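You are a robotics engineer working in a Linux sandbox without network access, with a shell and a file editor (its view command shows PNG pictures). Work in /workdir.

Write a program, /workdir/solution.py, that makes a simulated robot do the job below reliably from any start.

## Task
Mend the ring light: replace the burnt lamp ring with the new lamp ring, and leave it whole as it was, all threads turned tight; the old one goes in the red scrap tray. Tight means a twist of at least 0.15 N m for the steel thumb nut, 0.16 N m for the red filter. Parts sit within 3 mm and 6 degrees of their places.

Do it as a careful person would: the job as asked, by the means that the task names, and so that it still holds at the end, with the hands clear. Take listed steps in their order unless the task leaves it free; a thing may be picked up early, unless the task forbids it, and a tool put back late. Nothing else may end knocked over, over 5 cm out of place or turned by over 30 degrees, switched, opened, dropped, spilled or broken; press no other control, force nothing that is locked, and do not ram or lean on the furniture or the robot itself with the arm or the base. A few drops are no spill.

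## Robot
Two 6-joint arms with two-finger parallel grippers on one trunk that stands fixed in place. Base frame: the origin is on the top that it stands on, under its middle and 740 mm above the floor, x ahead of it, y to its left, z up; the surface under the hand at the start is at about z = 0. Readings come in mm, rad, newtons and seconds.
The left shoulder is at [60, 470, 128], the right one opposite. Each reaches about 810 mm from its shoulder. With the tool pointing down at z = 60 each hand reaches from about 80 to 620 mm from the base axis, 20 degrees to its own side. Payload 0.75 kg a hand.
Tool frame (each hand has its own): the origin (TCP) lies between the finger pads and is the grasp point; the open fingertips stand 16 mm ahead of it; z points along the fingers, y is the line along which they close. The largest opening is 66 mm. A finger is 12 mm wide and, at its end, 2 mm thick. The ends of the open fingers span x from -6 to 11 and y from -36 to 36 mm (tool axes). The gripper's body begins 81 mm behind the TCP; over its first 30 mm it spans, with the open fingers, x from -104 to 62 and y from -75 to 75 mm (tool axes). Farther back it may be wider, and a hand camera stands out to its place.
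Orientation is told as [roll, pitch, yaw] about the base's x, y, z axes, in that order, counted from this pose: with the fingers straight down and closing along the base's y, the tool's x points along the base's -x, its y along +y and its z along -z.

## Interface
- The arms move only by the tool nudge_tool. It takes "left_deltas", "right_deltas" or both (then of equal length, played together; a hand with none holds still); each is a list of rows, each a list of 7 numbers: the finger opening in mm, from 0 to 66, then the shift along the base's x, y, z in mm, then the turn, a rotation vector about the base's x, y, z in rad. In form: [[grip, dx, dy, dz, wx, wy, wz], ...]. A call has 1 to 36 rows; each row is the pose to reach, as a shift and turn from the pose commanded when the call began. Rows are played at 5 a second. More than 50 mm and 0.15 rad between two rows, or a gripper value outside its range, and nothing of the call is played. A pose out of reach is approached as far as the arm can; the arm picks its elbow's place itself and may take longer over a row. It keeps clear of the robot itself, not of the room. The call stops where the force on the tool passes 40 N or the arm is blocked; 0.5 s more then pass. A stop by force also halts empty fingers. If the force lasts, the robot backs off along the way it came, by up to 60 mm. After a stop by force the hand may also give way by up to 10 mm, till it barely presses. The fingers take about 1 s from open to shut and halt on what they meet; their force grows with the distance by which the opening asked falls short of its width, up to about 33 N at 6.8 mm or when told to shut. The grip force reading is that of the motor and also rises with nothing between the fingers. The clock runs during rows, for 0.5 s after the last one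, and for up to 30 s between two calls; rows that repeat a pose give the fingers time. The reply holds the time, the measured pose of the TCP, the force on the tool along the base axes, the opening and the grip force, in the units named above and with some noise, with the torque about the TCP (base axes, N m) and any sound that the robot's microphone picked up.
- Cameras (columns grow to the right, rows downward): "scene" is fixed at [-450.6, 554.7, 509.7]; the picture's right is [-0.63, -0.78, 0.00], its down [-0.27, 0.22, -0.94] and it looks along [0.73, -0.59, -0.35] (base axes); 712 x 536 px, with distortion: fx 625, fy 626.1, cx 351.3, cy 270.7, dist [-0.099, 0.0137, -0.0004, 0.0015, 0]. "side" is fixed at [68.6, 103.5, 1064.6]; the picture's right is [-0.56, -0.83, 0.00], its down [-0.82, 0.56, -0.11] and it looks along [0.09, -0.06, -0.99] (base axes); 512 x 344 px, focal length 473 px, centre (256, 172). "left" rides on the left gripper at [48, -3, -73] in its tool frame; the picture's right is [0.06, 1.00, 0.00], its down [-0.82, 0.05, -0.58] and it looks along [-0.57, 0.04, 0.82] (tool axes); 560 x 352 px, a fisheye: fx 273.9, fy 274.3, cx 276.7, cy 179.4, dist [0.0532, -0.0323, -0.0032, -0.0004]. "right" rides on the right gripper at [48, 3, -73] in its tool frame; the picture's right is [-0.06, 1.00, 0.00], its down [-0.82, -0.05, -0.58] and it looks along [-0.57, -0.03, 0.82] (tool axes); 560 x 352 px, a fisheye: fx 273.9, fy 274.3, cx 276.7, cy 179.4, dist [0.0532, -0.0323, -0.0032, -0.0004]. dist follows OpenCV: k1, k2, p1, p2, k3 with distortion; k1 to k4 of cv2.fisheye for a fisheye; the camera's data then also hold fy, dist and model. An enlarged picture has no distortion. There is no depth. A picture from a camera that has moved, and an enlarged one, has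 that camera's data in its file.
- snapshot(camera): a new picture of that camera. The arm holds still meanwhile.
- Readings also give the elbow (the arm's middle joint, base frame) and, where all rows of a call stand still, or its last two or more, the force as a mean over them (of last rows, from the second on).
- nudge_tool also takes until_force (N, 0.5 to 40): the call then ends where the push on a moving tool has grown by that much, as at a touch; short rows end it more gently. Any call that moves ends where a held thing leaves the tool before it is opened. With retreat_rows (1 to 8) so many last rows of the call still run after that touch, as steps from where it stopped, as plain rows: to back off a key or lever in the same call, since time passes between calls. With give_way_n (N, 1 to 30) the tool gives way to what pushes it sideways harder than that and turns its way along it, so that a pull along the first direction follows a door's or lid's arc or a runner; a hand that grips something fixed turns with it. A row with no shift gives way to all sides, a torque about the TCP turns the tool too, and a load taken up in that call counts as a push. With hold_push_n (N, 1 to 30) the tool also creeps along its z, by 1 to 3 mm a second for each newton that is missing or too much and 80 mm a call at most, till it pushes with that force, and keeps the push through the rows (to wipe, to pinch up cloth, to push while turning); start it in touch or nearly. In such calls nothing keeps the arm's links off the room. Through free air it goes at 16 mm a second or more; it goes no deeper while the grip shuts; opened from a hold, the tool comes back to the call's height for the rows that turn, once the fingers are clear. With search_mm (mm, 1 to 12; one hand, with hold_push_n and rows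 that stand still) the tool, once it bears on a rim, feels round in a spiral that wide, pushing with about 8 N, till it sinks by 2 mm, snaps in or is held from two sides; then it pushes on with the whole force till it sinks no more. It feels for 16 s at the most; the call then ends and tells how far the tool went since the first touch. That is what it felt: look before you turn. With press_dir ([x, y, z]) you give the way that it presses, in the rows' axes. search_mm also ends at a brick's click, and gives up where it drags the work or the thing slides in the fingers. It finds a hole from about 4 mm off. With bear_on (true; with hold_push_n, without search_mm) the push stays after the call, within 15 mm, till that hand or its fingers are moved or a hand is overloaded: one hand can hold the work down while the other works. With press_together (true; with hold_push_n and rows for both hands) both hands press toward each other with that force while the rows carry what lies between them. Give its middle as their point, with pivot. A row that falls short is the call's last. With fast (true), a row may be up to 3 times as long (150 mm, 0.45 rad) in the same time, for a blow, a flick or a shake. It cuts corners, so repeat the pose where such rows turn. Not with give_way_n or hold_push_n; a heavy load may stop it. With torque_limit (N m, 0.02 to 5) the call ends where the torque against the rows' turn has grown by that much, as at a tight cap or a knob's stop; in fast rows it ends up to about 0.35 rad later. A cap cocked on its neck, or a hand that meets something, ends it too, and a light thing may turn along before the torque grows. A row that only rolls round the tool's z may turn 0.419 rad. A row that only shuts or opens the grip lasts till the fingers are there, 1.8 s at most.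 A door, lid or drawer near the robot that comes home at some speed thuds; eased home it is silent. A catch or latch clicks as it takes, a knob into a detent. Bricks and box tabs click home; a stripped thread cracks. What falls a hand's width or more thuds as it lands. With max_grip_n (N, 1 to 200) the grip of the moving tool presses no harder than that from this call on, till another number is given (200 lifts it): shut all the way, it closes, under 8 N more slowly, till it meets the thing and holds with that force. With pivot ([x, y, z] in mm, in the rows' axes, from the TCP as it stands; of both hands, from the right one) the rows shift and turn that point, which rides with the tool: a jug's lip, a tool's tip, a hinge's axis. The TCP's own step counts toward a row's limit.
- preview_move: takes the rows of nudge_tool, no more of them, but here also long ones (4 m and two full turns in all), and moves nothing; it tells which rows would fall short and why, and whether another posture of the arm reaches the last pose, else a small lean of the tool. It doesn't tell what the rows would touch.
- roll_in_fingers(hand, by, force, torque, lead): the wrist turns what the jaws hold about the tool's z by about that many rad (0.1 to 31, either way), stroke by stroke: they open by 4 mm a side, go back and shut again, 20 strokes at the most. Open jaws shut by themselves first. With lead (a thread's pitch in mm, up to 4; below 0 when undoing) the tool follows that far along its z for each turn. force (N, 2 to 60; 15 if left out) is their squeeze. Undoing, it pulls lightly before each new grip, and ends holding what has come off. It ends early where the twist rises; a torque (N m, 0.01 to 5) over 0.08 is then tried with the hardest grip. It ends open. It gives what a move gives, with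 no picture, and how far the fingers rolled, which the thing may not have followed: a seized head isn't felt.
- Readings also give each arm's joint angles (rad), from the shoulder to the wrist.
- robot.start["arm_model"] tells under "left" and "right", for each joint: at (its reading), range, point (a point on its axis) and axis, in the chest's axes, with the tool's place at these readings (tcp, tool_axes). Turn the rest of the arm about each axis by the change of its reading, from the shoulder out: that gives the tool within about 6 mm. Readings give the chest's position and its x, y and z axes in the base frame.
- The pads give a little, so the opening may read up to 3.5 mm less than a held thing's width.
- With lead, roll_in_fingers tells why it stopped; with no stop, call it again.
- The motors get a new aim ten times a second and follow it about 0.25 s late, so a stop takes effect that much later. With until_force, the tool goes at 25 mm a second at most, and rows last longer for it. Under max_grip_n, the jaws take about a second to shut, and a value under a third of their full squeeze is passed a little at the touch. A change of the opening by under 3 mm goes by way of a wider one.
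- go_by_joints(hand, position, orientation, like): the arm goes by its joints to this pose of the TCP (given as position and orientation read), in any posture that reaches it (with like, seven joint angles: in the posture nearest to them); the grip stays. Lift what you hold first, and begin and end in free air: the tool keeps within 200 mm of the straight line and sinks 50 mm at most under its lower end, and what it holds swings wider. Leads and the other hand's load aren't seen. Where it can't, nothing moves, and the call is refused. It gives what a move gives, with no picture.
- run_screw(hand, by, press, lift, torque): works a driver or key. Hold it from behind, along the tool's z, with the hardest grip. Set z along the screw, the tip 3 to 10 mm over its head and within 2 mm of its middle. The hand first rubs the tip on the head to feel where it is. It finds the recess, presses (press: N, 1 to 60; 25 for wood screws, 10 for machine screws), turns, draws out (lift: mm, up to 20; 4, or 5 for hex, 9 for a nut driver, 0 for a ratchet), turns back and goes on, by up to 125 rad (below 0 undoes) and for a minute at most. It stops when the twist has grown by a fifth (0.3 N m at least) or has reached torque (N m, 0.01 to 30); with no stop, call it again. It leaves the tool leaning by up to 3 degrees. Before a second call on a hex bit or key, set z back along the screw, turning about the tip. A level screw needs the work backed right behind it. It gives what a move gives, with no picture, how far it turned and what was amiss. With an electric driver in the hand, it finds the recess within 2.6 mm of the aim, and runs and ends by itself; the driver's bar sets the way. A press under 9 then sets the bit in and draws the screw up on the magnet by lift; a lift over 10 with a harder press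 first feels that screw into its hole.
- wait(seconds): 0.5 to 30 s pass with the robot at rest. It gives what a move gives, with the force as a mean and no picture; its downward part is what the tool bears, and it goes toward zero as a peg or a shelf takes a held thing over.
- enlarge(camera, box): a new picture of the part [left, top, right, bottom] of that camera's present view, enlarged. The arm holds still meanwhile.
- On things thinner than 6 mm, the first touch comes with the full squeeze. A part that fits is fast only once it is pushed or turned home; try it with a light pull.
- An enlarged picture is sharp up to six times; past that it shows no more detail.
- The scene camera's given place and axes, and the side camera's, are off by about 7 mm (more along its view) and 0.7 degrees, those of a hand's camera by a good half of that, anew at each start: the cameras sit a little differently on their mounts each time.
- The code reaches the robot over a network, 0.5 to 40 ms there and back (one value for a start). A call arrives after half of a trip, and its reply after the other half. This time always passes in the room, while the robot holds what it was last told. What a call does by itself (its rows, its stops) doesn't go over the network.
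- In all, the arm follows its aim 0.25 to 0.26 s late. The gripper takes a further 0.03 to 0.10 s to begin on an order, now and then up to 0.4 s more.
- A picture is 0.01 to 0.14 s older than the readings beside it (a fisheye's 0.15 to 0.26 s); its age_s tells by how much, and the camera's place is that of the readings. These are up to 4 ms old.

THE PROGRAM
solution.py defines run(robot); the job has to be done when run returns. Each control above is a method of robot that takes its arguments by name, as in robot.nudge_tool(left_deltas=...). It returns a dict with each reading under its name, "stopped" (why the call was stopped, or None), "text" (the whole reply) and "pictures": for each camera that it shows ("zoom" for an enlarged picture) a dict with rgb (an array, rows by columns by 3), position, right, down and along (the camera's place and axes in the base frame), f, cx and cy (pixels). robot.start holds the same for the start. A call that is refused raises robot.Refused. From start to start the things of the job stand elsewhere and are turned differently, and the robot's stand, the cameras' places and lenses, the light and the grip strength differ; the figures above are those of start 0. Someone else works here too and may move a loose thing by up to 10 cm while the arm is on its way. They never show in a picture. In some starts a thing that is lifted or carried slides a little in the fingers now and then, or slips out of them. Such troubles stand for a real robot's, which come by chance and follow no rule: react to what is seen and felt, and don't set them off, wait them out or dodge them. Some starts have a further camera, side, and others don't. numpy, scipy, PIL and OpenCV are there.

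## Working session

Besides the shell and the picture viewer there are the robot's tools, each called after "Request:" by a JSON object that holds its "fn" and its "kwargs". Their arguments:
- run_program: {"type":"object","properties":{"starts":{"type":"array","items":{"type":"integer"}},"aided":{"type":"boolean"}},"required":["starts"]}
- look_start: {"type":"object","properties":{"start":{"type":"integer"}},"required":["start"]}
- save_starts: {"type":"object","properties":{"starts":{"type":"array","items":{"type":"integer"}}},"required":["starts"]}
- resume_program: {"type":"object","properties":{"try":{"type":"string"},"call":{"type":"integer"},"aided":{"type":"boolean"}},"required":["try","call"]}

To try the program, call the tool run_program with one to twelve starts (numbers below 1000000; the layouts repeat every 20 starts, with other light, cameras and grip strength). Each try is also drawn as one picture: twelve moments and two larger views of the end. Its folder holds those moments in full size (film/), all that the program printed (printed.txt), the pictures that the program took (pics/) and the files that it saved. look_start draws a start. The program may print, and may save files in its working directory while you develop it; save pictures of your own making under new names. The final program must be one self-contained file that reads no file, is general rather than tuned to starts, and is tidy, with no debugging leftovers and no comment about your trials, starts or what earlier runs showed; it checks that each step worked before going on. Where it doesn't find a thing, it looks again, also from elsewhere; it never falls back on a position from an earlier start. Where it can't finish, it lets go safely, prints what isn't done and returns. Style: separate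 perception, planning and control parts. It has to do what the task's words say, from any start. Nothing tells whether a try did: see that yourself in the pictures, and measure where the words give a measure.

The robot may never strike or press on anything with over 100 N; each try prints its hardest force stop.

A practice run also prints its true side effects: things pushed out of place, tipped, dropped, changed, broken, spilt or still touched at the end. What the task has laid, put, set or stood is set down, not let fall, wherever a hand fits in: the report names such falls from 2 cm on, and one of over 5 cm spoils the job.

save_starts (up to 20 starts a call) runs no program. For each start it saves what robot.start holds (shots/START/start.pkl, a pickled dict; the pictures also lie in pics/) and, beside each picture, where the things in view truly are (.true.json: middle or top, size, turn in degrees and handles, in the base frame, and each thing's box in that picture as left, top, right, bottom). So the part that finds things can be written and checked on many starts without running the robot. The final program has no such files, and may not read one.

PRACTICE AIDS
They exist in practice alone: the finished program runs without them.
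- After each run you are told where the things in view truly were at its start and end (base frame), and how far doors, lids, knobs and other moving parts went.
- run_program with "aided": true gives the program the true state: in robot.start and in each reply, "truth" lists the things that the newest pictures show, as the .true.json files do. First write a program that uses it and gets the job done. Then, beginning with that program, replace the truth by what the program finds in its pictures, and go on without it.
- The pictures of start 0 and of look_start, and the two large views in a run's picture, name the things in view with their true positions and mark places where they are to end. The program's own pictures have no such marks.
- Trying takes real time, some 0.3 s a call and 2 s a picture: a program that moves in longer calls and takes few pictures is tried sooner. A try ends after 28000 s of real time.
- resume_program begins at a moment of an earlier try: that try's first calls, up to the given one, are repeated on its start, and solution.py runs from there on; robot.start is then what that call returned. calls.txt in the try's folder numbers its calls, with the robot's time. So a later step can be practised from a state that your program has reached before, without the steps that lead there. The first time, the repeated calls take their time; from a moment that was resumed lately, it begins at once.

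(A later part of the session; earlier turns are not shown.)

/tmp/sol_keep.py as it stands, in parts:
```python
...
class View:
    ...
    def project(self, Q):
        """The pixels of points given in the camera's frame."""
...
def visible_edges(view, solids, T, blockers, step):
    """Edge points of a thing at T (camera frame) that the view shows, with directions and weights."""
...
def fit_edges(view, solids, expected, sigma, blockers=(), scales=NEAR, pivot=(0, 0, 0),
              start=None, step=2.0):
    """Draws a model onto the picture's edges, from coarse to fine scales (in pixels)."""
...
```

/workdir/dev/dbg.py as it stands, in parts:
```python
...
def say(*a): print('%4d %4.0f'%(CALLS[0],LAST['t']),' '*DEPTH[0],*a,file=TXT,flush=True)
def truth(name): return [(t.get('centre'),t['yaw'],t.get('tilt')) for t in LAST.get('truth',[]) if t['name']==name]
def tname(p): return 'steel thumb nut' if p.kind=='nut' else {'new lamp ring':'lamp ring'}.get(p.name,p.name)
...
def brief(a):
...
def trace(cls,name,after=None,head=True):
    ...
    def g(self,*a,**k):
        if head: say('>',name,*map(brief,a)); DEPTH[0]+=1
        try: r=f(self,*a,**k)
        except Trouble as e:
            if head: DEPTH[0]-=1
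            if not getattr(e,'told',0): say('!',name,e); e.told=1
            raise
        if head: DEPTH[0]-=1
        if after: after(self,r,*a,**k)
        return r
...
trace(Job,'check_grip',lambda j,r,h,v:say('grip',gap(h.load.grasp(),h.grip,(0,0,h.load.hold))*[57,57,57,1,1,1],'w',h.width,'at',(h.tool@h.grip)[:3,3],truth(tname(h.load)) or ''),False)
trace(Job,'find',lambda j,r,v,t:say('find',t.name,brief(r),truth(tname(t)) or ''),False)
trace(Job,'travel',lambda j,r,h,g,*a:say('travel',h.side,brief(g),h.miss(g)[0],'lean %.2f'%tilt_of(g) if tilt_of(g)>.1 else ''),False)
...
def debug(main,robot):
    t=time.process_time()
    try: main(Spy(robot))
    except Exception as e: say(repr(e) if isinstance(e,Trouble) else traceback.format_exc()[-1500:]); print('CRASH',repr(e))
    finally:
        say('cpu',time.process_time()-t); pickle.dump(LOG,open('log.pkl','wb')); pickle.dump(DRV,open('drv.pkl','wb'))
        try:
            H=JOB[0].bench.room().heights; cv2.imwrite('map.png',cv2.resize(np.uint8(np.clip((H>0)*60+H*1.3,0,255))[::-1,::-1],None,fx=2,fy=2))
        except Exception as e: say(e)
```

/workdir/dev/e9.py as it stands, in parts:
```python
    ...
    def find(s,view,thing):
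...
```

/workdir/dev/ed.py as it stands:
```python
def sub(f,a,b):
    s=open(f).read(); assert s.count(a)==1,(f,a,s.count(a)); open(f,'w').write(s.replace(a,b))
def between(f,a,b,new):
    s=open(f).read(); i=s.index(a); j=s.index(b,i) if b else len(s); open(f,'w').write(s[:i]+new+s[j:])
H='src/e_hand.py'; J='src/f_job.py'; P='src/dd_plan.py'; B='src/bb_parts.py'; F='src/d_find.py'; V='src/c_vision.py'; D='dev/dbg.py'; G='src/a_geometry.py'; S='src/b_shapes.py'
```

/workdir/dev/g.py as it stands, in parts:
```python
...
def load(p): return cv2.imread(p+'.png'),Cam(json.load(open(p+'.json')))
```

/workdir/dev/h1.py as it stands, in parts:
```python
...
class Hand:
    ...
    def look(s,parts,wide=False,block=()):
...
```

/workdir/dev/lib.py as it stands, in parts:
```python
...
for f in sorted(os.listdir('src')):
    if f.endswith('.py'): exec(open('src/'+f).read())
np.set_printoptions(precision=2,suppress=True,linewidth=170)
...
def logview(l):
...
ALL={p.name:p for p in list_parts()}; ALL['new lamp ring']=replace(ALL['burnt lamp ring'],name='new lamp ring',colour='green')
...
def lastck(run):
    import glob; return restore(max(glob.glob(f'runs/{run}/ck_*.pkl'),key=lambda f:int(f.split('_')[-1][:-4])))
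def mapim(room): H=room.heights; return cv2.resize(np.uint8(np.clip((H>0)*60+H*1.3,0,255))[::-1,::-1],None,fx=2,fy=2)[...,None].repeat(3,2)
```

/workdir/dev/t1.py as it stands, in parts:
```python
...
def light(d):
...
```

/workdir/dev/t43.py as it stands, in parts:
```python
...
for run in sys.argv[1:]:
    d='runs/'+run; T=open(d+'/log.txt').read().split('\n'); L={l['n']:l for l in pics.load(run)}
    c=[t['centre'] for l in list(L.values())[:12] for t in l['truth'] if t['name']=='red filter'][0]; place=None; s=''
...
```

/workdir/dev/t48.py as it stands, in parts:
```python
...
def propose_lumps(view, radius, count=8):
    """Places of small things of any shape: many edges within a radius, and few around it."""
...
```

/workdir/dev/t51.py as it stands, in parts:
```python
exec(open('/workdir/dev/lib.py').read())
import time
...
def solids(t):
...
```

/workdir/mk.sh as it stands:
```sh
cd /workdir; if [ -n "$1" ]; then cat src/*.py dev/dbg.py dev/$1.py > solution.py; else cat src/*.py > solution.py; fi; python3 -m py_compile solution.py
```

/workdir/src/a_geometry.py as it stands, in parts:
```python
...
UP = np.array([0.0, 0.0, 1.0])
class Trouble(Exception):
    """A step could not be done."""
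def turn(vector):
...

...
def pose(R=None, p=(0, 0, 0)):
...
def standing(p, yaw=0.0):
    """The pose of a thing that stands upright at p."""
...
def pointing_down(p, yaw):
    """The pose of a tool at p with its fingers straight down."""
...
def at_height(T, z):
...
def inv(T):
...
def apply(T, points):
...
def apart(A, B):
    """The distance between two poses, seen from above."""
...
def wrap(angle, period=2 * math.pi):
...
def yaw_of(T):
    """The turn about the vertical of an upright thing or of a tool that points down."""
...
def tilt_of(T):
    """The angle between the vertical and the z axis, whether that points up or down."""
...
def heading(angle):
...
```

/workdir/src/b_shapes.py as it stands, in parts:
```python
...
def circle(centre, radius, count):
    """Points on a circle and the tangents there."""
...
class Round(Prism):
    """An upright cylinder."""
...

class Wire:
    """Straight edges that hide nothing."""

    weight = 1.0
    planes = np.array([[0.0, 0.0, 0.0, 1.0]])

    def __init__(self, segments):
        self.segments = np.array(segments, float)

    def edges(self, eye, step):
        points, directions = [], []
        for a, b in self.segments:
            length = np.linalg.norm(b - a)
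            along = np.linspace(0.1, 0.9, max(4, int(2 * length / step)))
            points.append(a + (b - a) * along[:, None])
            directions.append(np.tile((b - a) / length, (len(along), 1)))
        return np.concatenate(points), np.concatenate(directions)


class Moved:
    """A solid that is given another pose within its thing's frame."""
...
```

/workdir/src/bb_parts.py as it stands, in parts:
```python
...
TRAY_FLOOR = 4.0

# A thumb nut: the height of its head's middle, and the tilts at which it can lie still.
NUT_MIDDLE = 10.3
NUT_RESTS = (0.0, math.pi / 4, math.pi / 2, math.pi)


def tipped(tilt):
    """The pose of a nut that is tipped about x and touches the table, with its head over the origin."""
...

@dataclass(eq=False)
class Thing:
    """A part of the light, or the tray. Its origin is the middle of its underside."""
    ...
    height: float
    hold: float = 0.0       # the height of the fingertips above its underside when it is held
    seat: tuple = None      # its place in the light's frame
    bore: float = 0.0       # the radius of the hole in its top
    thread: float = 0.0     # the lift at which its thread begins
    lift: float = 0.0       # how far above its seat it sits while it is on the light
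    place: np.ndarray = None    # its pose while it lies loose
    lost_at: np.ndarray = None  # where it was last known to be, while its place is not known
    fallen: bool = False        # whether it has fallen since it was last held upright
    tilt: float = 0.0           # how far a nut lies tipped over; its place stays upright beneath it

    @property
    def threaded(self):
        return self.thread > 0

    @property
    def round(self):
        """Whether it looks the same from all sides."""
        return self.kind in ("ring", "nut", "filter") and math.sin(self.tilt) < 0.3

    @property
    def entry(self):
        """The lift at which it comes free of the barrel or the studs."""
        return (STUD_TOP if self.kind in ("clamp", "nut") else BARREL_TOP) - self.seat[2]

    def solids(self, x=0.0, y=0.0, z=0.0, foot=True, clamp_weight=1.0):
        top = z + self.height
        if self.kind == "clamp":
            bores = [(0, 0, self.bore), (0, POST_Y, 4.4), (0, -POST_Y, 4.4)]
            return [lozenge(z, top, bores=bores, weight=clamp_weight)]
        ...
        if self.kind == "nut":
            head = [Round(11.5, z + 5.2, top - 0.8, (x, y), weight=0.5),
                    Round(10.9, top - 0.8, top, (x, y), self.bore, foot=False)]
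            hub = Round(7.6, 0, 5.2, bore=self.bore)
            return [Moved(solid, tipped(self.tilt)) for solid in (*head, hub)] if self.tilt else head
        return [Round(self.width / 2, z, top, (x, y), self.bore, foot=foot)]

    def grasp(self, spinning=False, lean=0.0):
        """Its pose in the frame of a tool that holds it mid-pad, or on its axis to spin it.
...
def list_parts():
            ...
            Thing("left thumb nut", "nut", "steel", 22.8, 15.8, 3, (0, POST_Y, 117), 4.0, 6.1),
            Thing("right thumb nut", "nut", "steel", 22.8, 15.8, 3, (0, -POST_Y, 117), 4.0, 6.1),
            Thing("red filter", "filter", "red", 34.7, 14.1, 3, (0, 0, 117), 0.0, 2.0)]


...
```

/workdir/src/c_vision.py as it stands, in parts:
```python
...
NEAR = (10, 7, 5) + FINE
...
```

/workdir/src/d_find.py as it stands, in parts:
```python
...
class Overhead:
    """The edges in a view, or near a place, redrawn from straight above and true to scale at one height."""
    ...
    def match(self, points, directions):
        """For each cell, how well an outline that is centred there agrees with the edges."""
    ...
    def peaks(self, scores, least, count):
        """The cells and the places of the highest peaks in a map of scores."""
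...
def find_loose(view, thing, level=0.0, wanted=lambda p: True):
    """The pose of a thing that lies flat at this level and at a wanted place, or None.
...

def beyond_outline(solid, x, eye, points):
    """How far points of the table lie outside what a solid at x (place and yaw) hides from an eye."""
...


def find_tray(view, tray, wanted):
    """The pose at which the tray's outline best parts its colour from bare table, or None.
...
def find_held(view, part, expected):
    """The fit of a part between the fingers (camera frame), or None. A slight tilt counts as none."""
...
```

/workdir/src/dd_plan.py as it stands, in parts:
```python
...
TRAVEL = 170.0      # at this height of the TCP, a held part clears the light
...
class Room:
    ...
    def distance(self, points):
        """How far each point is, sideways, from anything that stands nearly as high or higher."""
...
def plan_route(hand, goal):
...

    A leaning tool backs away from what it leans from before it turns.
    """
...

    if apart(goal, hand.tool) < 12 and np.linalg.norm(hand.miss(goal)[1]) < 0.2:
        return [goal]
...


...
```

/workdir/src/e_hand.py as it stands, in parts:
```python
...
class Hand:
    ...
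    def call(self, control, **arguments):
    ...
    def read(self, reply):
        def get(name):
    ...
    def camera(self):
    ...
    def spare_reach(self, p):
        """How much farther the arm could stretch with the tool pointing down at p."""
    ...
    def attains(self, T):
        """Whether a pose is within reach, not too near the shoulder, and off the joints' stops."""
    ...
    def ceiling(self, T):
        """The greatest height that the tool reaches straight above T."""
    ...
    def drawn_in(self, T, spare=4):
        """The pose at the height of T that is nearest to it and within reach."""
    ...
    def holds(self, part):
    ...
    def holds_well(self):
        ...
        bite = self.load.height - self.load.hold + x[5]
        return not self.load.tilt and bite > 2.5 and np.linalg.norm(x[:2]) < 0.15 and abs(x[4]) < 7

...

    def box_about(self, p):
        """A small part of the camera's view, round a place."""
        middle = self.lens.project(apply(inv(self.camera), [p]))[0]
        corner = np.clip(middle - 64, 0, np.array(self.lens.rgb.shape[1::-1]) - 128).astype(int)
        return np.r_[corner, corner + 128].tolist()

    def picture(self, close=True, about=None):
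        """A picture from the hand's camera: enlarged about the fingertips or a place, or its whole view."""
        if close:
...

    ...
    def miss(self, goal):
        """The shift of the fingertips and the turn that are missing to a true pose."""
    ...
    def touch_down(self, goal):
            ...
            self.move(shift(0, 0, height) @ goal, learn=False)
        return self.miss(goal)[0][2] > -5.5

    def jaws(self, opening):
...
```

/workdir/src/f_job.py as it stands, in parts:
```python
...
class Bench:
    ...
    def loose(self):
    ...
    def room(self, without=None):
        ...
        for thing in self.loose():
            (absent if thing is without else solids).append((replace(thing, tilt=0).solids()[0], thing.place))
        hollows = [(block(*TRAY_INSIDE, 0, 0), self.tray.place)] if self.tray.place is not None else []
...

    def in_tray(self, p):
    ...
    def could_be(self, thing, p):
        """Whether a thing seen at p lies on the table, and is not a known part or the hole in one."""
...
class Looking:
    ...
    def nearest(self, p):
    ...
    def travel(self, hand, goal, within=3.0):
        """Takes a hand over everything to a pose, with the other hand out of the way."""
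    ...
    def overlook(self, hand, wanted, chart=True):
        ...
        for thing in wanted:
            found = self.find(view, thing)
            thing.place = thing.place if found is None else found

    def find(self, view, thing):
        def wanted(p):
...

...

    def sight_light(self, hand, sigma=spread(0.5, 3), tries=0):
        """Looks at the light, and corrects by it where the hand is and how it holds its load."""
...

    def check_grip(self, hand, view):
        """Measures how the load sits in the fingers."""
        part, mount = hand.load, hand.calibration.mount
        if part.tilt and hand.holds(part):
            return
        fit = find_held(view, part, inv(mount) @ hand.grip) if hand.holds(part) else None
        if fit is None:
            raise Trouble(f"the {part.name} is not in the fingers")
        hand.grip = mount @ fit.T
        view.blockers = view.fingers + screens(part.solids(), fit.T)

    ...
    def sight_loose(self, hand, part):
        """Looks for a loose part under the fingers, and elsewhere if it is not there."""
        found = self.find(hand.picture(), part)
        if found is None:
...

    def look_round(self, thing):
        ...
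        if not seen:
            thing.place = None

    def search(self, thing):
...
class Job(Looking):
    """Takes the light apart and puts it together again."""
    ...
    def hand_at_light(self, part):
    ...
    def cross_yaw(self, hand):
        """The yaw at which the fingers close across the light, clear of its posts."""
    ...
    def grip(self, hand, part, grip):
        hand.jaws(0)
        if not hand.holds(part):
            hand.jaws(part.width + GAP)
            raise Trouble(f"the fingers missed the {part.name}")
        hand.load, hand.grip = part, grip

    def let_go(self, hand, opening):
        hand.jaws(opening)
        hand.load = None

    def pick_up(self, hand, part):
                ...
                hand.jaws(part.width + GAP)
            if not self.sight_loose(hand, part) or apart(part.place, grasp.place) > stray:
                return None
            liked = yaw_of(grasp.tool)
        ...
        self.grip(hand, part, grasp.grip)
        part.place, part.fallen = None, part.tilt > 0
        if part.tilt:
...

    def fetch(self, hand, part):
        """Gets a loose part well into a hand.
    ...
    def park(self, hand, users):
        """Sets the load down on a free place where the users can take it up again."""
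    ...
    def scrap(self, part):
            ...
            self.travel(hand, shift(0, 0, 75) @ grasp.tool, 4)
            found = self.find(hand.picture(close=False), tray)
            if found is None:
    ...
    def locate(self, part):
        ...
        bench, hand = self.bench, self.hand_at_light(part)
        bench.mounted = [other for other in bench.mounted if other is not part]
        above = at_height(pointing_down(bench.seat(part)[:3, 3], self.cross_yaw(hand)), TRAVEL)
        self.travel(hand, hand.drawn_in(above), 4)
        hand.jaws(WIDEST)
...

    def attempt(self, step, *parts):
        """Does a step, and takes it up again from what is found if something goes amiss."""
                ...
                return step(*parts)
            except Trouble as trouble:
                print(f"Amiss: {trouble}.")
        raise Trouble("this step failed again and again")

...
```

View /workdir/v/a.png

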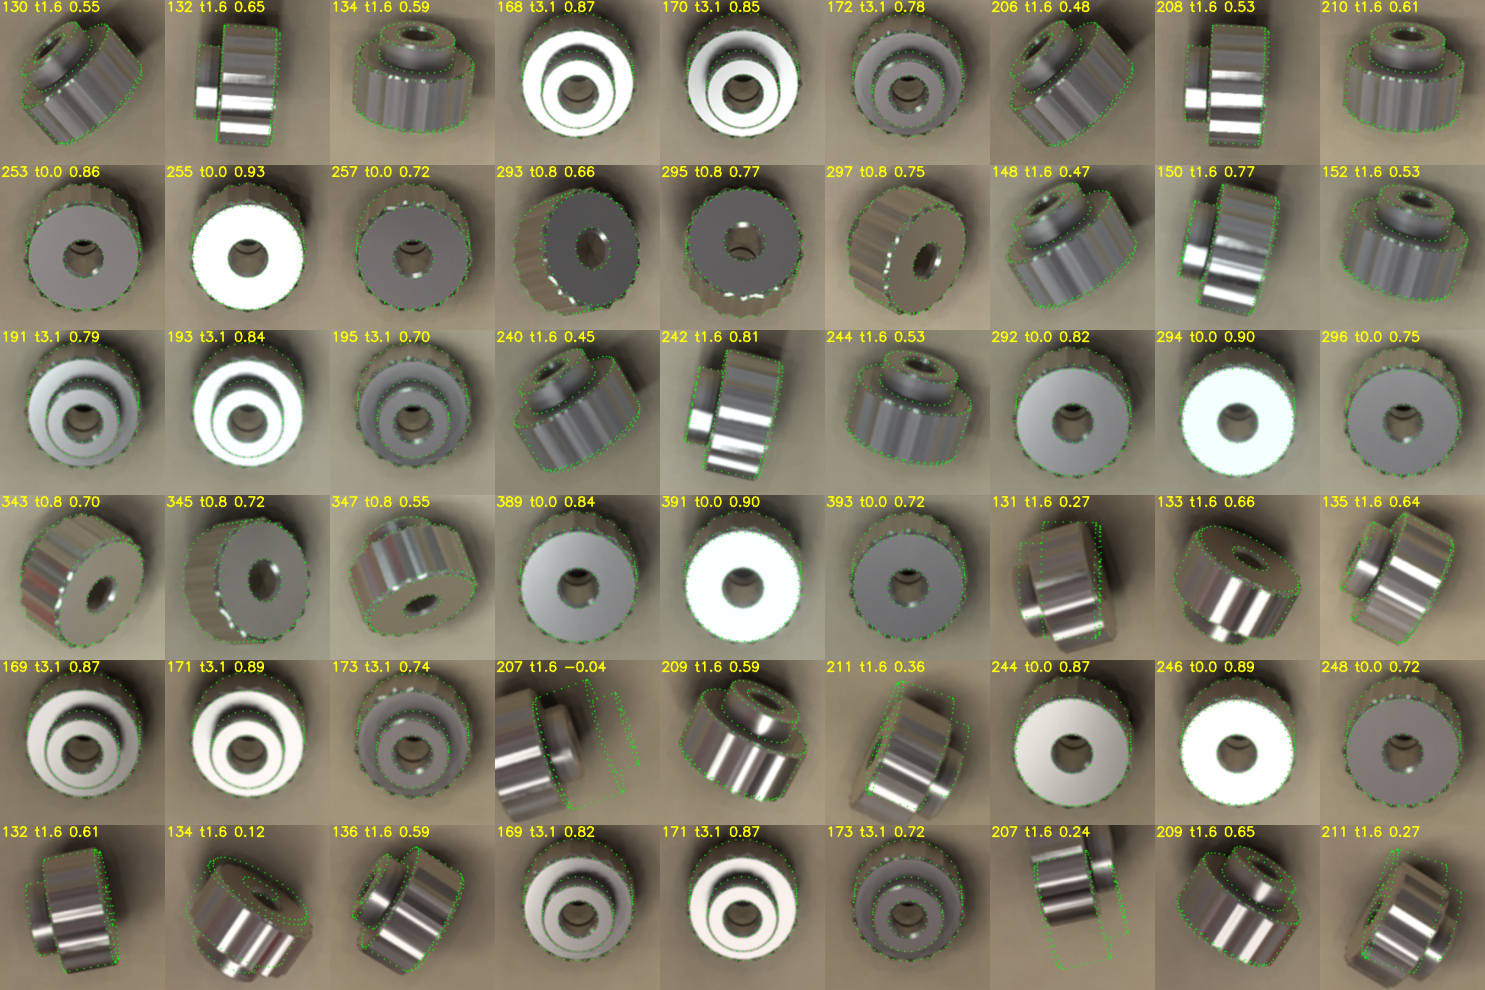

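```bash
cd /workdir; python3 - <<'E'
exec(open('dev/ed.py').read())
sub(B,'''    fallen: bool = False        # whether it has fallen since it was last held upright
''','''    askew: bool = False         # whether it may lie, or sit in the fingers, any way up
''')
sub(B,'''    @property
    def entry(self):''','''    @property
    def axis(self):
        """The way that its top faces while it lies loose."""
        return (self.place @ tipped(self.tilt))[:3, 2]

    @property
    def entry(self):''')
sub(B,'''            hub = Round(7.6, 0, 5.2, bore=self.bore)
            return [Moved(solid, tipped(self.tilt)) for solid in (*head, hub)] if self.tilt else head
''','''            hub = Round(7.3, 0, 4.6, bore=self.bore)
            return [Moved(solid, tipped(self.tilt)) for solid in (*head, hub)] if self.tilt else head
''')
sub(F,'''def beyond_outline(''','''def propose_lumps(view, radius):
    """Places of small things of any shape: many edges within a radius, and few round it."""
    overhead = Overhead(view, radius)
    half = int(2 * radius / overhead.cell)
    r = np.hypot(*np.mgrid[-half:half + 1, -half:half + 1]) * overhead.cell / radius
    inner, outer = r < 1.15, (r > 1.45) & (r < 2)
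    kernel = inner / inner.sum() - 1.5 * outer / outer.sum()
    scores = cv2.filter2D(np.linalg.norm(overhead.edges, axis=2), -1, kernel)
    return [np.r_[p, 0] for _, p in overhead.peaks(scores, 0.1, 100)]


def find_fallen(view, nut, near):
    """The place and the tilt of a nut that lies any way up near a place in a close view, or None.

    The outline of each way to lie is slid over the picture, and the best ones are fitted.
    """
    eye, overhead, guesses = view.camera[:3, 3], Overhead(view, NUT_MIDDLE, near), []
    for lying in (replace(nut, tilt=tilt) for tilt in NUT_RESTS):
        for yaw in [0.0] if lying.round else np.arange(24) * math.pi / 12:
            T = standing(near, yaw)
            P, D, weights = visible_edges(view, lying.solids(), inv(view.camera) @ T, (), 1.0)
            if len(P) < 60:
                return None
            rays = apply(T, np.array([P, P + D])) - eye
            cast = (eye - near + rays * (NUT_MIDDLE - eye[2]) / rays[..., 2:])[..., :2]
            scores = overhead.match(cast[0], cast[1] - cast[0])
            (_, p), = overhead.peaks(scores, -1, 1)
            guesses.append((scores.max() + lying.round, lying, standing((*p, 0), yaw), weights.sum()))
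    best, most = None, 35
    for _, lying, T, length in sorted(guesses, key=lambda guess: -guess[0])[:10]:
        sigma = np.r_[0.02, 0.02, 0.01 if lying.round else 0.2, 2, 2, 3]
        fit = fit_edges(view, lying.solids(), inv(view.camera) @ T, sigma, view.blockers, NEAR[1:-2],
                        UP * NUT_MIDDLE, step=1.2)
        evidence, found = (fit.score - 0.25) * length, view.camera @ fit.T
        if evidence > most:
            best, most = (standing((*found[:2, 3], 0), yaw_of(found)), lying.tilt), evidence
    return best


def beyond_outline(''')
E
cat > dev/t52.py <<'E'
s=open('/workdir/dev/lib.py').read().replace("exec(open('src/'+f).read())","exec(open('src/'+f).read().replace('    return best\\n\\n\\ndef beyond','    return best,most\\n\\n\\ndef beyond').replace('best, most = None, 35','best, most = None, 0'))"); exec(s)
import time,re
nut=ALL['right thumb nut']
for run in sys.argv[1:]:
    L=pics.load(run); out=[]; t0=time.time()
    near={}
    for ln in open(glob.glob(f'runs/{run}')[0]+'/log.txt') if (glob:=__import__('glob')) else 0:
        m=re.match(r' *(\d+) .*tipped find ([\d.]+) \[([^\]]*)\]/(-?\d+)',ln)
        if m: near[int(m[1])]=(standing((*np.array(m[3].split(),float)[:2],0),np.radians(float(m[4]))),float(m[2]))
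    for l in L:
        if l['model']: continue
        if 'nut' in l: place,tilt=l['nut']; tag=''
        elif l['n'] in near: place,tilt=near[l['n']]; tag='near'
        else: continue
        v=logview(l); r=find_fallen(v,nut,place[:3,3])
        if r is None or r[0] is None: out.append(f"{l['n']}{tag}:NONE"); continue
        (T,t),e=r; ok=abs(t-tilt)<.3; dy=np.degrees(wrap(yaw_of(T)-yaw_of(place))) if 0<t<3 else 0
        out.append(f"{l['n']}{tag}:{tilt:.1f}{'' if ok else '->WRONG %.1f'%t} e{e:.0f} y{dy:.0f} d{apart(T,place):.0f}")
    print(run,'%.1fs'%((time.time()-t0)/len(out)),' | '.join(out))
E
python3 dev/t52.py 028_start104 028_start111 028_start116 028_start107 027_start10
```

```text
028_start104 0.8s 118near:1.6 e73 y-0 d0 | 130:1.6 e48 y2 d3 | 132:1.6 e59 y-1 d6 | 134:1.6 e58 y0 d2 | 138near:1.6 e65 y179 d3 | 140near:1.6 e81 y-1 d0 | 156near:3.1 e74 y0 d0 | 168:3.1 e88 y0 d1 | 170:3.1 e88 y0 d1 | 172:3.1 e76 y0 d5 | 176near:3.1->WRONG 0.0 e94 y0 d0 | 178near:3.1 e82 y0 d0 | 194near:1.6 e70 y-0 d0 | 206:1.6 e43 y1 d4 | 208:1.6 e88 y-1 d4 | 210:1.6 e60 y-1 d3 | 213near:1.6 e88 y-0 d0 | 216near:1.6 e89 y-0 d0 | 253:0.0 e86 y0 d2 | 255:0.0 e92 y0 d1 | 257:0.0 e73 y0 d2 | 281near:0.8 e86 y4 d0 | 293:0.8 e67 y3 d1 | 295:0.8 e77 y2 d1 | 297:0.8 e79 y1 d3 | 300near:0.8 e67 y-1 d0 | 302near:0.8 e76 y1 d0
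028_start111 0.8s 135near:1.6 e69 y0 d0 | 148:1.6 e45 y1 d0 | 150:1.6 e71 y0 d1 | 152:1.6 e53 y0 d2 | 158near:1.6 e55 y-98 d1 | 161near:1.6 e75 y0 d0 | 179near:3.1 e77 y0 d0 | 191:3.1 e78 y0 d1 | 193:3.1 e86 y0 d1 | 195:3.1 e68 y0 d1 | 200near:3.1->WRONG 0.0 e85 y0 d0 | 204near:3.1 e93 y0 d0 | 228near:1.6 e65 y0 d1 | 240:1.6 e42 y1 d2 | 242:1.6 e68 y3 d10 | 244:1.6 e55 y1 d2 | 249near:1.6 e56 y-1 d0 | 252near:1.6 e65 y-92 d2 | 292:0.0 e83 y0 d3 | 294:0.0 e90 y0 d2 | 296:0.0 e75 y0 d1 | 330near:0.8 e74 y-4 d0 | 343:0.8 e72 y-1 d1 | 345:0.8 e75 y-3 d1 | 347:0.8 e57 y-1 d2 | 353near:0.8 e64 y0 d0 | 356near:0.8 e63 y-2 d0 | 389:0.0 e84 y0 d1 | 391:0.0 e89 y0 d1 | 393:0.0 e72 y0 d3
028_start116 0.8s 119near:1.6 e68 y1 d0 | 131:1.6 e56 y-1 d5 | 133:1.6 e66 y-1 d3 | 135:1.6 e60 y0 d2 | 138near:1.6 e51 y-1 d6 | 141near:1.6 e54 y89 d4 | 157near:3.1 e61 y0 d1 | 169:3.1 e87 y0 d3 | 171:3.1 e90 y0 d1 | 173:3.1 e73 y0 d1 | 177near:3.1->WRONG 0.0 e87 y0 d0 | 179near:3.1->WRONG 0.0 e82 y0 d0 | 195near:1.6 e63 y-0 d0 | 207:1.6 e50 y-5 d1 | 209:1.6 e39 y95 d8 | 211:1.6 e48 y-2 d1 | 214near:1.6 e47 y-94 d5 | 216near:1.6 e54 y-91 d5 | 244:0.0 e86 y0 d4 | 246:0.0 e88 y0 d4 | 248:0.0 e72 y0 d1
028_start107 0.8s 120near:1.6 e68 y1 d0 | 132:1.6 e67 y-1 d1 | 134:1.6 e66 y-1 d2 | 136:1.6 e41 y-85 d4 | 139near:1.6 e55 y-94 d3 | 141near:1.6 e75 y-1 d0 | 157near:3.1 e72 y0 d0 | 169:3.1 e82 y0 d3 | 171:3.1 e89 y0 d2 | 173:3.1 e70 y0 d4 | 176near:3.1->WRONG 0.0 e95 y0 d0 | 178near:3.1->WRONG 0.0 e83 y0 d0 | 195near:1.6 e69 y0 d0 | 207:1.6 e79 y-2 d1 | 209:1.6 e66 y-1 d3 | 211:1.6 e56 y-1 d5 | 214near:1.6 e14 y78 d40 | 216near:NONE | 219near:NONE | 221near:NONE | 224near:NONE | 227near:NONE
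027_start10 0.8s 115near:1.6 e75 y1 d0 | 131:1.6 e58 y-100 d6 | 133:1.6 e74 y-0 d2 | 135:1.6 e67 y-93 d7 | 137:1.6 e64 y-0 d3 | 139:1.6->WRONG 0.8 e43 y-75 d4 | 141:1.6 e41 y-1 d2 | 144near:1.6 e94 y-0 d0 | 146near:1.6 e82 y1 d0 | 182:0.0 e102 y0 d4 | 184:0.0 e103 y0 d2 | 186:0.0 e86 y0 d6 | 188:0.0 e75 y0 d2 | 190:0.0 e95 y0 d3 | 192:0.0 e65 y0 d3 | 215near:0.9 e69 y-2 d0 | 231:0.9 e78 y-4 d2 | 233:0.9 e79 y-4 d1 | 235:0.9 e77 y-6 d3 | 237:0.9 e68 y-7 d2 | 239:0.9 e70 y-9 d0 | 241:0.9 e44 y-4 d1 | 244near:0.9 e66 y5 d0 | 247near:0.9 e66 y2 d0 | 280:0.0 e103 y0 d3 | 282:0.0 e103 y0 d1 | 284:0.0 e84 y0 d4 | 286:0.0 e75 y0 d1 | 288:0.0 e95 y0 d1 | 290:0.0 e66 y0 d1 | 313near:1.6 e74 y-0 d0 | 329:1.6 e67 y-0 d3 | 331:1.6 e72 y-0 d3 | 333:1.6 e59 y-84 d8 | 335:1.6 e61 y-0 d2 | 337:1.6 e63 y-1 d3 | 339:1.6 e42 y-1 d2 | 342near:1.6 e59 y-0 d0 | 345near:1.6 e53 y1 d0
```

```bash
cd /workdir; python3 - <<'E'
exec(open('dev/ed.py').read())
sub(S,'''class Wire:''','''class Knurled(Round):
    """A cylinder with upright ridges."""

    def flanks(self, eye):
        ridges = circle(self.centre, self.radius, 20)[0]
        return ridges[((eye[:2] - ridges) * (ridges - self.centre)).sum(1) > 0]


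class Wire:''')
sub(B,'''            head = [Round(11.5, z + 5.2, top - 0.8, (x, y), weight=0.5),
                    Round(10.9, top - 0.8, top, (x, y), self.bore, foot=False)]
            hub = Round(7.3, 0, 4.6, bore=self.bore)
            return [Moved(solid, tipped(self.tilt)) for solid in (*head, hub)] if self.tilt else head
''','''            return [Round(11.5, z + 5.2, top - 0.8, (x, y), weight=0.5),
                    Round(10.9, top - 0.8, top, (x, y), self.bore, foot=False)]
''')
sub(B,'''@dataclass(eq=False)
class Thing:''','''def tipped_solids(tilt):
    """A nut as it looks from close by, with its hub and its ridges."""
    return [Moved(solid, tipped(tilt)) for solid in
            (Knurled(11.3, 4.6, 15.6, bore=4, weight=0.7), Round(7.3, 0, 4.6, bore=4))]


@dataclass(eq=False)
class Thing:''')
sub(J,"replace(thing, tilt=0).solids()[0]","thing.solids()[0]")
between(F,'def find_fallen','def beyond_outline','''def find_fallen(view, near, ways):
    """How a nut lies near a place in a close view: (evidence, place, tilt). The ways are (tilt, yaw).

    The outline of each way to lie is slid over the picture, and the best ones are fitted.
    """
    eye, overhead, guesses = view.camera[:3, 3], Overhead(view, NUT_MIDDLE, near), []
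    for tilt, yaw in ways:
        T = standing(near, yaw)
        P, D, weights = visible_edges(view, tipped_solids(tilt), inv(view.camera) @ T, (), 1.0)
        if len(P) > 60:
            rays = apply(T, np.array([P, P + D])) - eye
            cast = (eye - near + rays * (NUT_MIDDLE - eye[2]) / rays[..., 2:])[..., :2]
            scores = overhead.match(cast[0], cast[1] - cast[0])
            start = standing((*overhead.peaks(scores, -1, 1)[0][1], 0), yaw)
            guesses.append((scores.max() + (math.sin(tilt) < 0.3), tilt, start, weights.sum()))
    results = [(0.0, None, 0.0)]
    for _, tilt, start, length in sorted(guesses, key=lambda guess: -guess[0])[:12]:
        sigma = np.r_[0.02, 0.02, 0.01 + 0.2 * math.sin(tilt), 2, 2, 3]
        fit = fit_edges(view, tipped_solids(tilt), inv(view.camera) @ start, sigma, view.blockers,
                        NEAR[1:-2], UP * NUT_MIDDLE, step=1.2)
        found = view.camera @ fit.T
        results.append(((fit.score - 0.25) * length, standing((*found[:2, 3], 0), yaw_of(found)), tilt))
    return max(results, key=lambda result: result[0])


''')
sub(B,'''NUT_RESTS = (0.0, math.pi / 4, math.pi / 2, math.pi)
''','''NUT_WAYS = [(0.0, 0.0), (math.pi, 0.0)]
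NUT_WAYS += [(tilt, k * math.pi / 12) for tilt in (math.pi / 4, math.pi / 2) for k in range(24)]
''')
sub(B,"and the tilts at which it can lie still.","and the ways (tilt, yaw) in which it can lie still.")
E
cat > dev/t52.py <<'E'
exec(open('/workdir/dev/lib.py').read())
import time,re,glob
for run in sys.argv[1:]:
    L=pics.load(run); out=[]; t0=time.time()
    near={}
    for ln in open(f'runs/{run}/log.txt'):
        m=re.match(r' *(\d+) .*tipped find ([\d.]+) \[([^\]]*)\]/(-?\d+)',ln)
        if m: near[int(m[1])]=(standing((*np.array(m[3].split(),float)[:2],0),np.radians(float(m[4]))),float(m[2]))
    for l in L:
        if l['model']: continue
        if 'nut' in l: place,tilt=l['nut']; tag=''
        elif l['n'] in near: place,tilt=near[l['n']]; tag='n'
        else: continue
        v=logview(l); e,T,t=find_fallen(v,place[:3,3],NUT_WAYS)
        if T is None: out.append(f"{l['n']}{tag}:NONE"); continue
        ok=abs(t-tilt)<.3; dy=np.degrees(wrap(yaw_of(T)-yaw_of(place))) if 0<t<3 else 0
        alt=find_fallen(v,place[:3,3],[(math.pi-t,0)])[0] if not 0<t<3 else 0
        out.append(f"{l['n']}{tag}:{tilt:.1f}{'' if ok else '->WRONG %.1f'%t} e{e:.0f}"+(f"/{alt:.0f}" if not 0<t<3 else '')+(f" YAW{dy:.0f}" if abs(dy)>8 else '')+(f" d{apart(T,place):.0f}" if apart(T,place)>(2 if tag else 6) else ''))
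    print(run,'%.1fs'%((time.time()-t0)/len(out)),' | '.join(out))
E
python3 dev/t52.py 028_start104 028_start111 028_start116 028_start107 027_start10
```

```text
028_start104 1.1s 118n:1.6 e64 | 130:1.6 e62 | 132:1.6 e80 | 134:1.6 e59 | 138n:1.6 e71 d3 | 140n:1.6 e90 | 156n:3.1 e78/34 | 168:3.1 e121/60 | 170:3.1 e126/59 | 172:3.1 e111/54 | 176n:3.1 e113/65 | 178n:3.1 e93/43 | 194n:1.6 e95 | 206:1.6 e55 | 208:1.6 e74 d6 | 210:1.6 e59 | 213n:1.6 e76 | 216n:1.6 e76 | 253:0.0 e71/4 | 255:0.0 e80/0 | 257:0.0 e57/6 | 281n:0.8 e76 | 293:0.8 e52 | 295:0.8 e64 YAW8 | 297:0.8 e56 | 300n:0.8 e51 | 302n:0.8 e56
028_start111 0.8s 135n:1.6 e67 | 148:1.6 e58 | 150:1.6 e79 | 152:1.6 e57 | 158n:1.6 e84 | 161n:1.6 e93 | 179n:3.1 e76/29 | 191:3.1 e117/49 | 193:3.1 e123/62 | 195:3.1 e100/47 | 200n:3.1 e87/45 | 204n:3.1 e119/69 | 228n:1.6 e69 | 240:1.6 e52 | 242:1.6 e86 | 244:1.6 e46 | 249n:1.6 e69 YAW177 d2 | 252n:1.6 e74 d2 | 292:0.0 e70/5 | 294:0.0 e80/2 | 296:0.0 e60/0 | 330n:0.8 e60 | 343:0.8 e56 | 345:0.8 e49 | 347:0.8 e47 | 353n:0.8 e53 | 356n:0.8 e50 | 389:0.0 e72/0 | 391:0.0 e81/2 | 393:0.0 e57/0
028_start116 0.9s 119n:1.6 e56 | 131:1.6 e57 YAW177 d6 | 133:1.6 e56 | 135:1.6 e57 | 138n:1.6 e41 | 141n:1.6 e51 d2 | 157n:3.1 e64/33 | 169:3.1 e120/62 | 171:3.1 e123/64 | 173:3.1 e101/46 | 177n:3.1 e77/47 | 179n:3.1 e86/46 | 195n:1.6 e88 | 207:1.6 e52 | 209:1.6 e73 | 211:1.6 e43 | 214n:1.6 e55 | 216n:1.6 e63 | 244:0.0 e76/0 | 246:0.0 e77/0 | 248:0.0 e61/0
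028_start107 1.0s 120n:1.6 e63 | 132:1.6 e55 | 134:1.6 e67 | 136:1.6 e66 | 139n:1.6 e58 d2 | 141n:1.6 e86 | 157n:3.1 e68/28 | 169:3.1 e117/48 | 171:3.1 e127/56 | 173:3.1 e103/50 | 176n:3.1 e103/59 | 178n:3.1 e88/46 | 195n:1.6 e91 | 207:1.6 e76 | 209:1.6 e69 | 211:1.6 e59 d7 | 214n:NONE | 216n:NONE | 219n:NONE | 221n:NONE | 224n:NONE | 227n:NONE
027_start10 1.1s 115n:1.6 e64 | 131:1.6->WRONG 3.1 e73/24 d7 | 133:1.6 e75 YAW178 | 135:1.6 e89 | 137:1.6 e61 | 139:1.6 e64 | 141:1.6 e37 | 144n:1.6 e75 | 146n:1.6 e69 | 182:0.0 e84/53 | 184:0.0 e84/56 | 186:0.0 e70/50 d7 | 188:0.0 e64/5 | 190:0.0 e84/23 | 192:0.0 e50/4 | 215n:0.9 e66 | 231:0.9 e65 | 233:0.9 e72 | 235:0.9 e63 | 237:0.9 e44 YAW-17 | 239:0.9 e46 YAW-13 | 241:0.9 e48 | 244n:0.9 e53 | 247n:0.9 e51 | 280:0.0 e83/44 | 282:0.0 e84/55 | 284:0.0 e71/47 | 286:0.0 e63/4 | 288:0.0 e84/27 | 290:0.0 e50/4 | 313n:1.6 e62 | 329:1.6->WRONG 3.1 e69/25 | 331:1.6 e76 YAW-180 | 333:1.6 e86 | 335:1.6 e66 | 337:1.6 e59 | 339:1.6 e37 | 342n:1.6 e60 | 345n:1.6 e61
```

```bash
cd /workdir; python3 - <<'E'
exec(open('dev/ed.py').read())
between(F,'def find_fallen','def beyond_outline','''def fit_ways(view, near):
    """For each way that a nut can lie near a place, the evidence in a close view and the nut's place.

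    Each way's outline is slid over the picture, and the best ones are fitted.
    """
    eye, overhead, guesses = view.camera[:3, 3], Overhead(view, NUT_MIDDLE, near), []
    for k, (tilt, yaw) in enumerate(NUT_WAYS):
        T, solids = standing(near, yaw), tipped_solids(tilt)
        P, D, weights = visible_edges(view, solids, inv(view.camera) @ T, (), 1.0)
        if len(P) > 60:
            rays = apply(T, np.array([P, P + D])) - eye
            cast = (eye - near + rays * (NUT_MIDDLE - eye[2]) / rays[..., 2:])[..., :2]
            scores = overhead.match(cast[0], cast[1] - cast[0])
            start = standing((*overhead.peaks(scores, -1, 1)[0][1], 0), yaw)
            guesses.append((scores.max() + (math.sin(tilt) < 0.3), k, solids, start, weights.sum()))
    evidence, places = np.zeros(len(NUT_WAYS)), {}
    for _, k, solids, start, length in sorted(guesses, key=lambda guess: -guess[0])[:14]:
        sigma = np.r_[0.02, 0.02, 0.01 + 0.2 * math.sin(NUT_WAYS[k][0]), 2, 2, 3]
        fit = fit_edges(view, solids, inv(view.camera) @ start, sigma, view.blockers, NEAR[1:-2],
                        UP * NUT_MIDDLE, step=1.2)
        found = view.camera @ fit.T
        evidence[k], places[k] = (fit.score - 0.25) * length, standing((*found[:2, 3], 0), yaw_of(found))
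    return evidence, places


''')
sub(B,'''its place stays upright beneath it
''','''its place stays upright beneath it
    belief: np.ndarray = 0.0    # the evidence so far for each way that a nut can lie
''')
between(H,'    def box_about','    def picture','''    def box_about(self, p):
        """The part of the camera's view that shows about 120 mm round a place."""
        Q, size = apply(inv(self.camera), [p]), np.array(self.lens.rgb.shape[1::-1])
        half = int(np.clip(60 * self.lens.focal[0] / np.linalg.norm(Q), 47, 150))
        corner = np.clip(self.lens.project(Q)[0] - half, 0, size - 2 * half).astype(int)
        return np.r_[corner, corner + 2 * half].tolist()

''')
sub(H,"return not self.load.tilt and bite","return not self.load.askew and bite")
sub(H,"return self.miss(goal)[0][2] > -5.5","return self.miss(goal)[0][2] > (-12 if self.load.askew else -5.5)")
between(P,'''    A leaning tool backs away''','''    if apart(goal, hand.tool) < 12''','''    A leaning tool travels upright, and leans and straightens well away from the mast.
    """
    def rise(T):
        high = at_height(T, max(T[2, 3], TRAVEL))
        if tilt_of(T) > 0.15:
            outward = max(1, 170 / np.linalg.norm(T[:2, 3]))
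            high = pointing_down(high[:3, 3] * [outward, outward, 1], yaw_of(T))
        return [at_height(T, max(T[2, 3], min(TRAVEL, hand.ceiling(T)))), hand.drawn_in(high)]

''')
sub(J,"found = self.find(view, thing)\n            thing.place =","found = self.find(hand, view, thing)\n            thing.place =")
between(J,'    def find(self, view, thing)','    def sight_light','''    def find(self, hand, view, thing):
        """The place of a loose thing that a view shows, or None."""
        def wanted(p):
            return self.bench.could_be(thing, p) and self.nearest(p).spare_reach(p) > 0

        if thing is self.bench.tray:
            return find_tray(view, thing, wanted)
        if thing.kind == "nut" and thing.askew:
            return self.find_nut(hand, view, thing, wanted)
        found = find_loose(view, thing, 0.0, wanted)
        if found is not None and self.bench.in_tray(found[:3, 3]):
            return find_loose(view, thing, TRAY_FLOOR, wanted)
        return found

    def find_nut(self, hand, view, nut, wanted):
        """Looks closely for a nut that lies any way up: at its place, or at each small thing in view."""
        if nut.place is None:
            spots = [p for p in propose_lumps(view, nut.width / 2) if wanted(p)][:12]
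            nut.belief = 0.0
        else:
            spots = [nut.place[:3, 3]]
        looks = [fit_ways(hand.picture(about=p + UP * NUT_MIDDLE), p) for p in spots]
        for evidence, places in sorted(looks, key=lambda look: -look[0].max()):
            belief = 0.7 * nut.belief + evidence
            way = np.where(evidence > 33, belief, 0).argmax()
            if evidence[way] > 33 and wanted(places[way][:3, 3]):
                nut.belief, nut.tilt = belief, NUT_WAYS[way][0]
                return at_height(places[way], TRAY_FLOOR * self.bench.in_tray(places[way][:3, 3]))
        return None

''')
sub(J,'''        if part.tilt and hand.holds(part):
            return
        fit = find_held(view, part, inv(mount) @ hand.grip) if hand.holds(part) else None
        if fit is None:
            raise Trouble(f"the {part.name} is not in the fingers")
        hand.grip''','''        if not hand.holds(part):
            raise Trouble(f"the {part.name} is not in the fingers")
        if part.askew:
            return
        fit = find_held(view, part, inv(mount) @ hand.grip)
        if fit is None:
            part.askew = True
            raise Trouble(f"the {part.name} sits askew in the fingers")
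        hand.grip''')
sub(J,"found = self.find(hand.picture(), part)","found = self.find(hand, hand.picture(), part)")
sub(J,"found = self.find(view, thing)\n                if found is not None and","found = self.find(hand, view, thing)\n                if found is not None and")
sub(J,"self.find(hand.picture(close=False), tray)","self.find(hand, hand.picture(close=False), tray)")
sub(J,'''        thing.place = None
        first =''','''        thing.place, thing.askew = None, True
        first =''')
sub(J,'''            if not self.sight_loose(hand, part) or apart(part.place, grasp.place) > stray:
                return None''','''            axis = part.axis
            if not self.sight_loose(hand, part) or apart(part.place, grasp.place) > stray:
                return None
            if axis @ part.axis < 0.9:
                return None''')
sub(J,"part.place, part.fallen = None, part.tilt > 0","part.place, part.askew, part.belief = None, part.tilt > 0, 0.0")
sub(J,'''        bench.mounted = [other for other in bench.mounted if other is not part]
''','''        bench.mounted = [other for other in bench.mounted if other is not part]
        part.askew, part.tilt = False, 0.0
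''')
sub(J,"            except Trouble as trouble:\n                print","            except Exception as trouble:    # a fit that breaks down is a trouble like any other\n                print")
sub(D,"trace(Job,'find',lambda j,r,v,t:say('find',t.name,brief(r),truth(tname(t)) or ''),False)","""trace(Job,'find',lambda j,r,h,v,t:say('find',t.name,brief(r),'tilt %.2f'%t.tilt if t.askew else '',truth(tname(t)) or ''),False)
_fw=fit_ways
def fit_ways(v,p):
    e,pl=_fw(v,p); k=e.argmax(); LOG[-1]['spot']=p; say('  ways',p[:2].round(),'e%.0f'%e[k],'t%.1f'%NUT_WAYS[k][0],brief(pl.get(k))); return e,pl""")
sub(D,'''            raise
        if head: DEPTH[0]-=1
        if after''','''            raise
        except Exception as e:
            if head: DEPTH[0]-=1
            if not getattr(e,'told',0): say('!! EXC',traceback.format_exc()[-1200:]); print('EXC',repr(e)); e.told=1
            raise
        if head: DEPTH[0]-=1
        if after''')
E
cat > dev/e10.py <<'E'
def main(robot):
    j=Job(robot); b=j.bench; j.attempt(j.survey); dice=np.random.default_rng(int(abs(robot.start['left_position'][0]*10+robot.start['right_position'][1])))
    nut=b.parts[5+dice.integers(2)]; j.attempt(j.dismantle,nut); hand=j.hand_at_light(nut); todo=[0]
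    def step(part):
        j.fetch(hand,part)
        if todo[0]:
            todo[0]=0; room=b.room()
            while True:
                a=dice.uniform(0,6.3); p=b.light[:3,3]+heading(a)*dice.uniform(90,190)
                if room.distance(p)>25 and hand.spare_reach(p+UP*170)>30 and np.linalg.norm(p)>170 and hand.attains(pointing_down(p+UP*170,j.cross_yaw(hand))): break
            T=pointing_down(p+UP*170,j.cross_yaw(hand))@pose(turn([dice.uniform(-.25,.25),dice.uniform(-.25,.25),0])); j.travel(hand,T,10)
            hand.jaws(40); hand.jaws(0); hand.call('wait',seconds=2); say('DROPPED at',p); print('dropped',CALLS[0]); j.check_grip(hand,hand.picture())
        j.park(hand,{hand}); say('STATE',nut.tilt,truth('steel thumb nut')); print('recovered',CALLS[0],[t for t in truth('steel thumb nut') if t[0][2]<30])
    for k in range(4): todo[0]=1; j.attempt(step,nut)
def run(robot): debug(main,robot)
E
sh mk.sh e10
```

```text
(no output)
```

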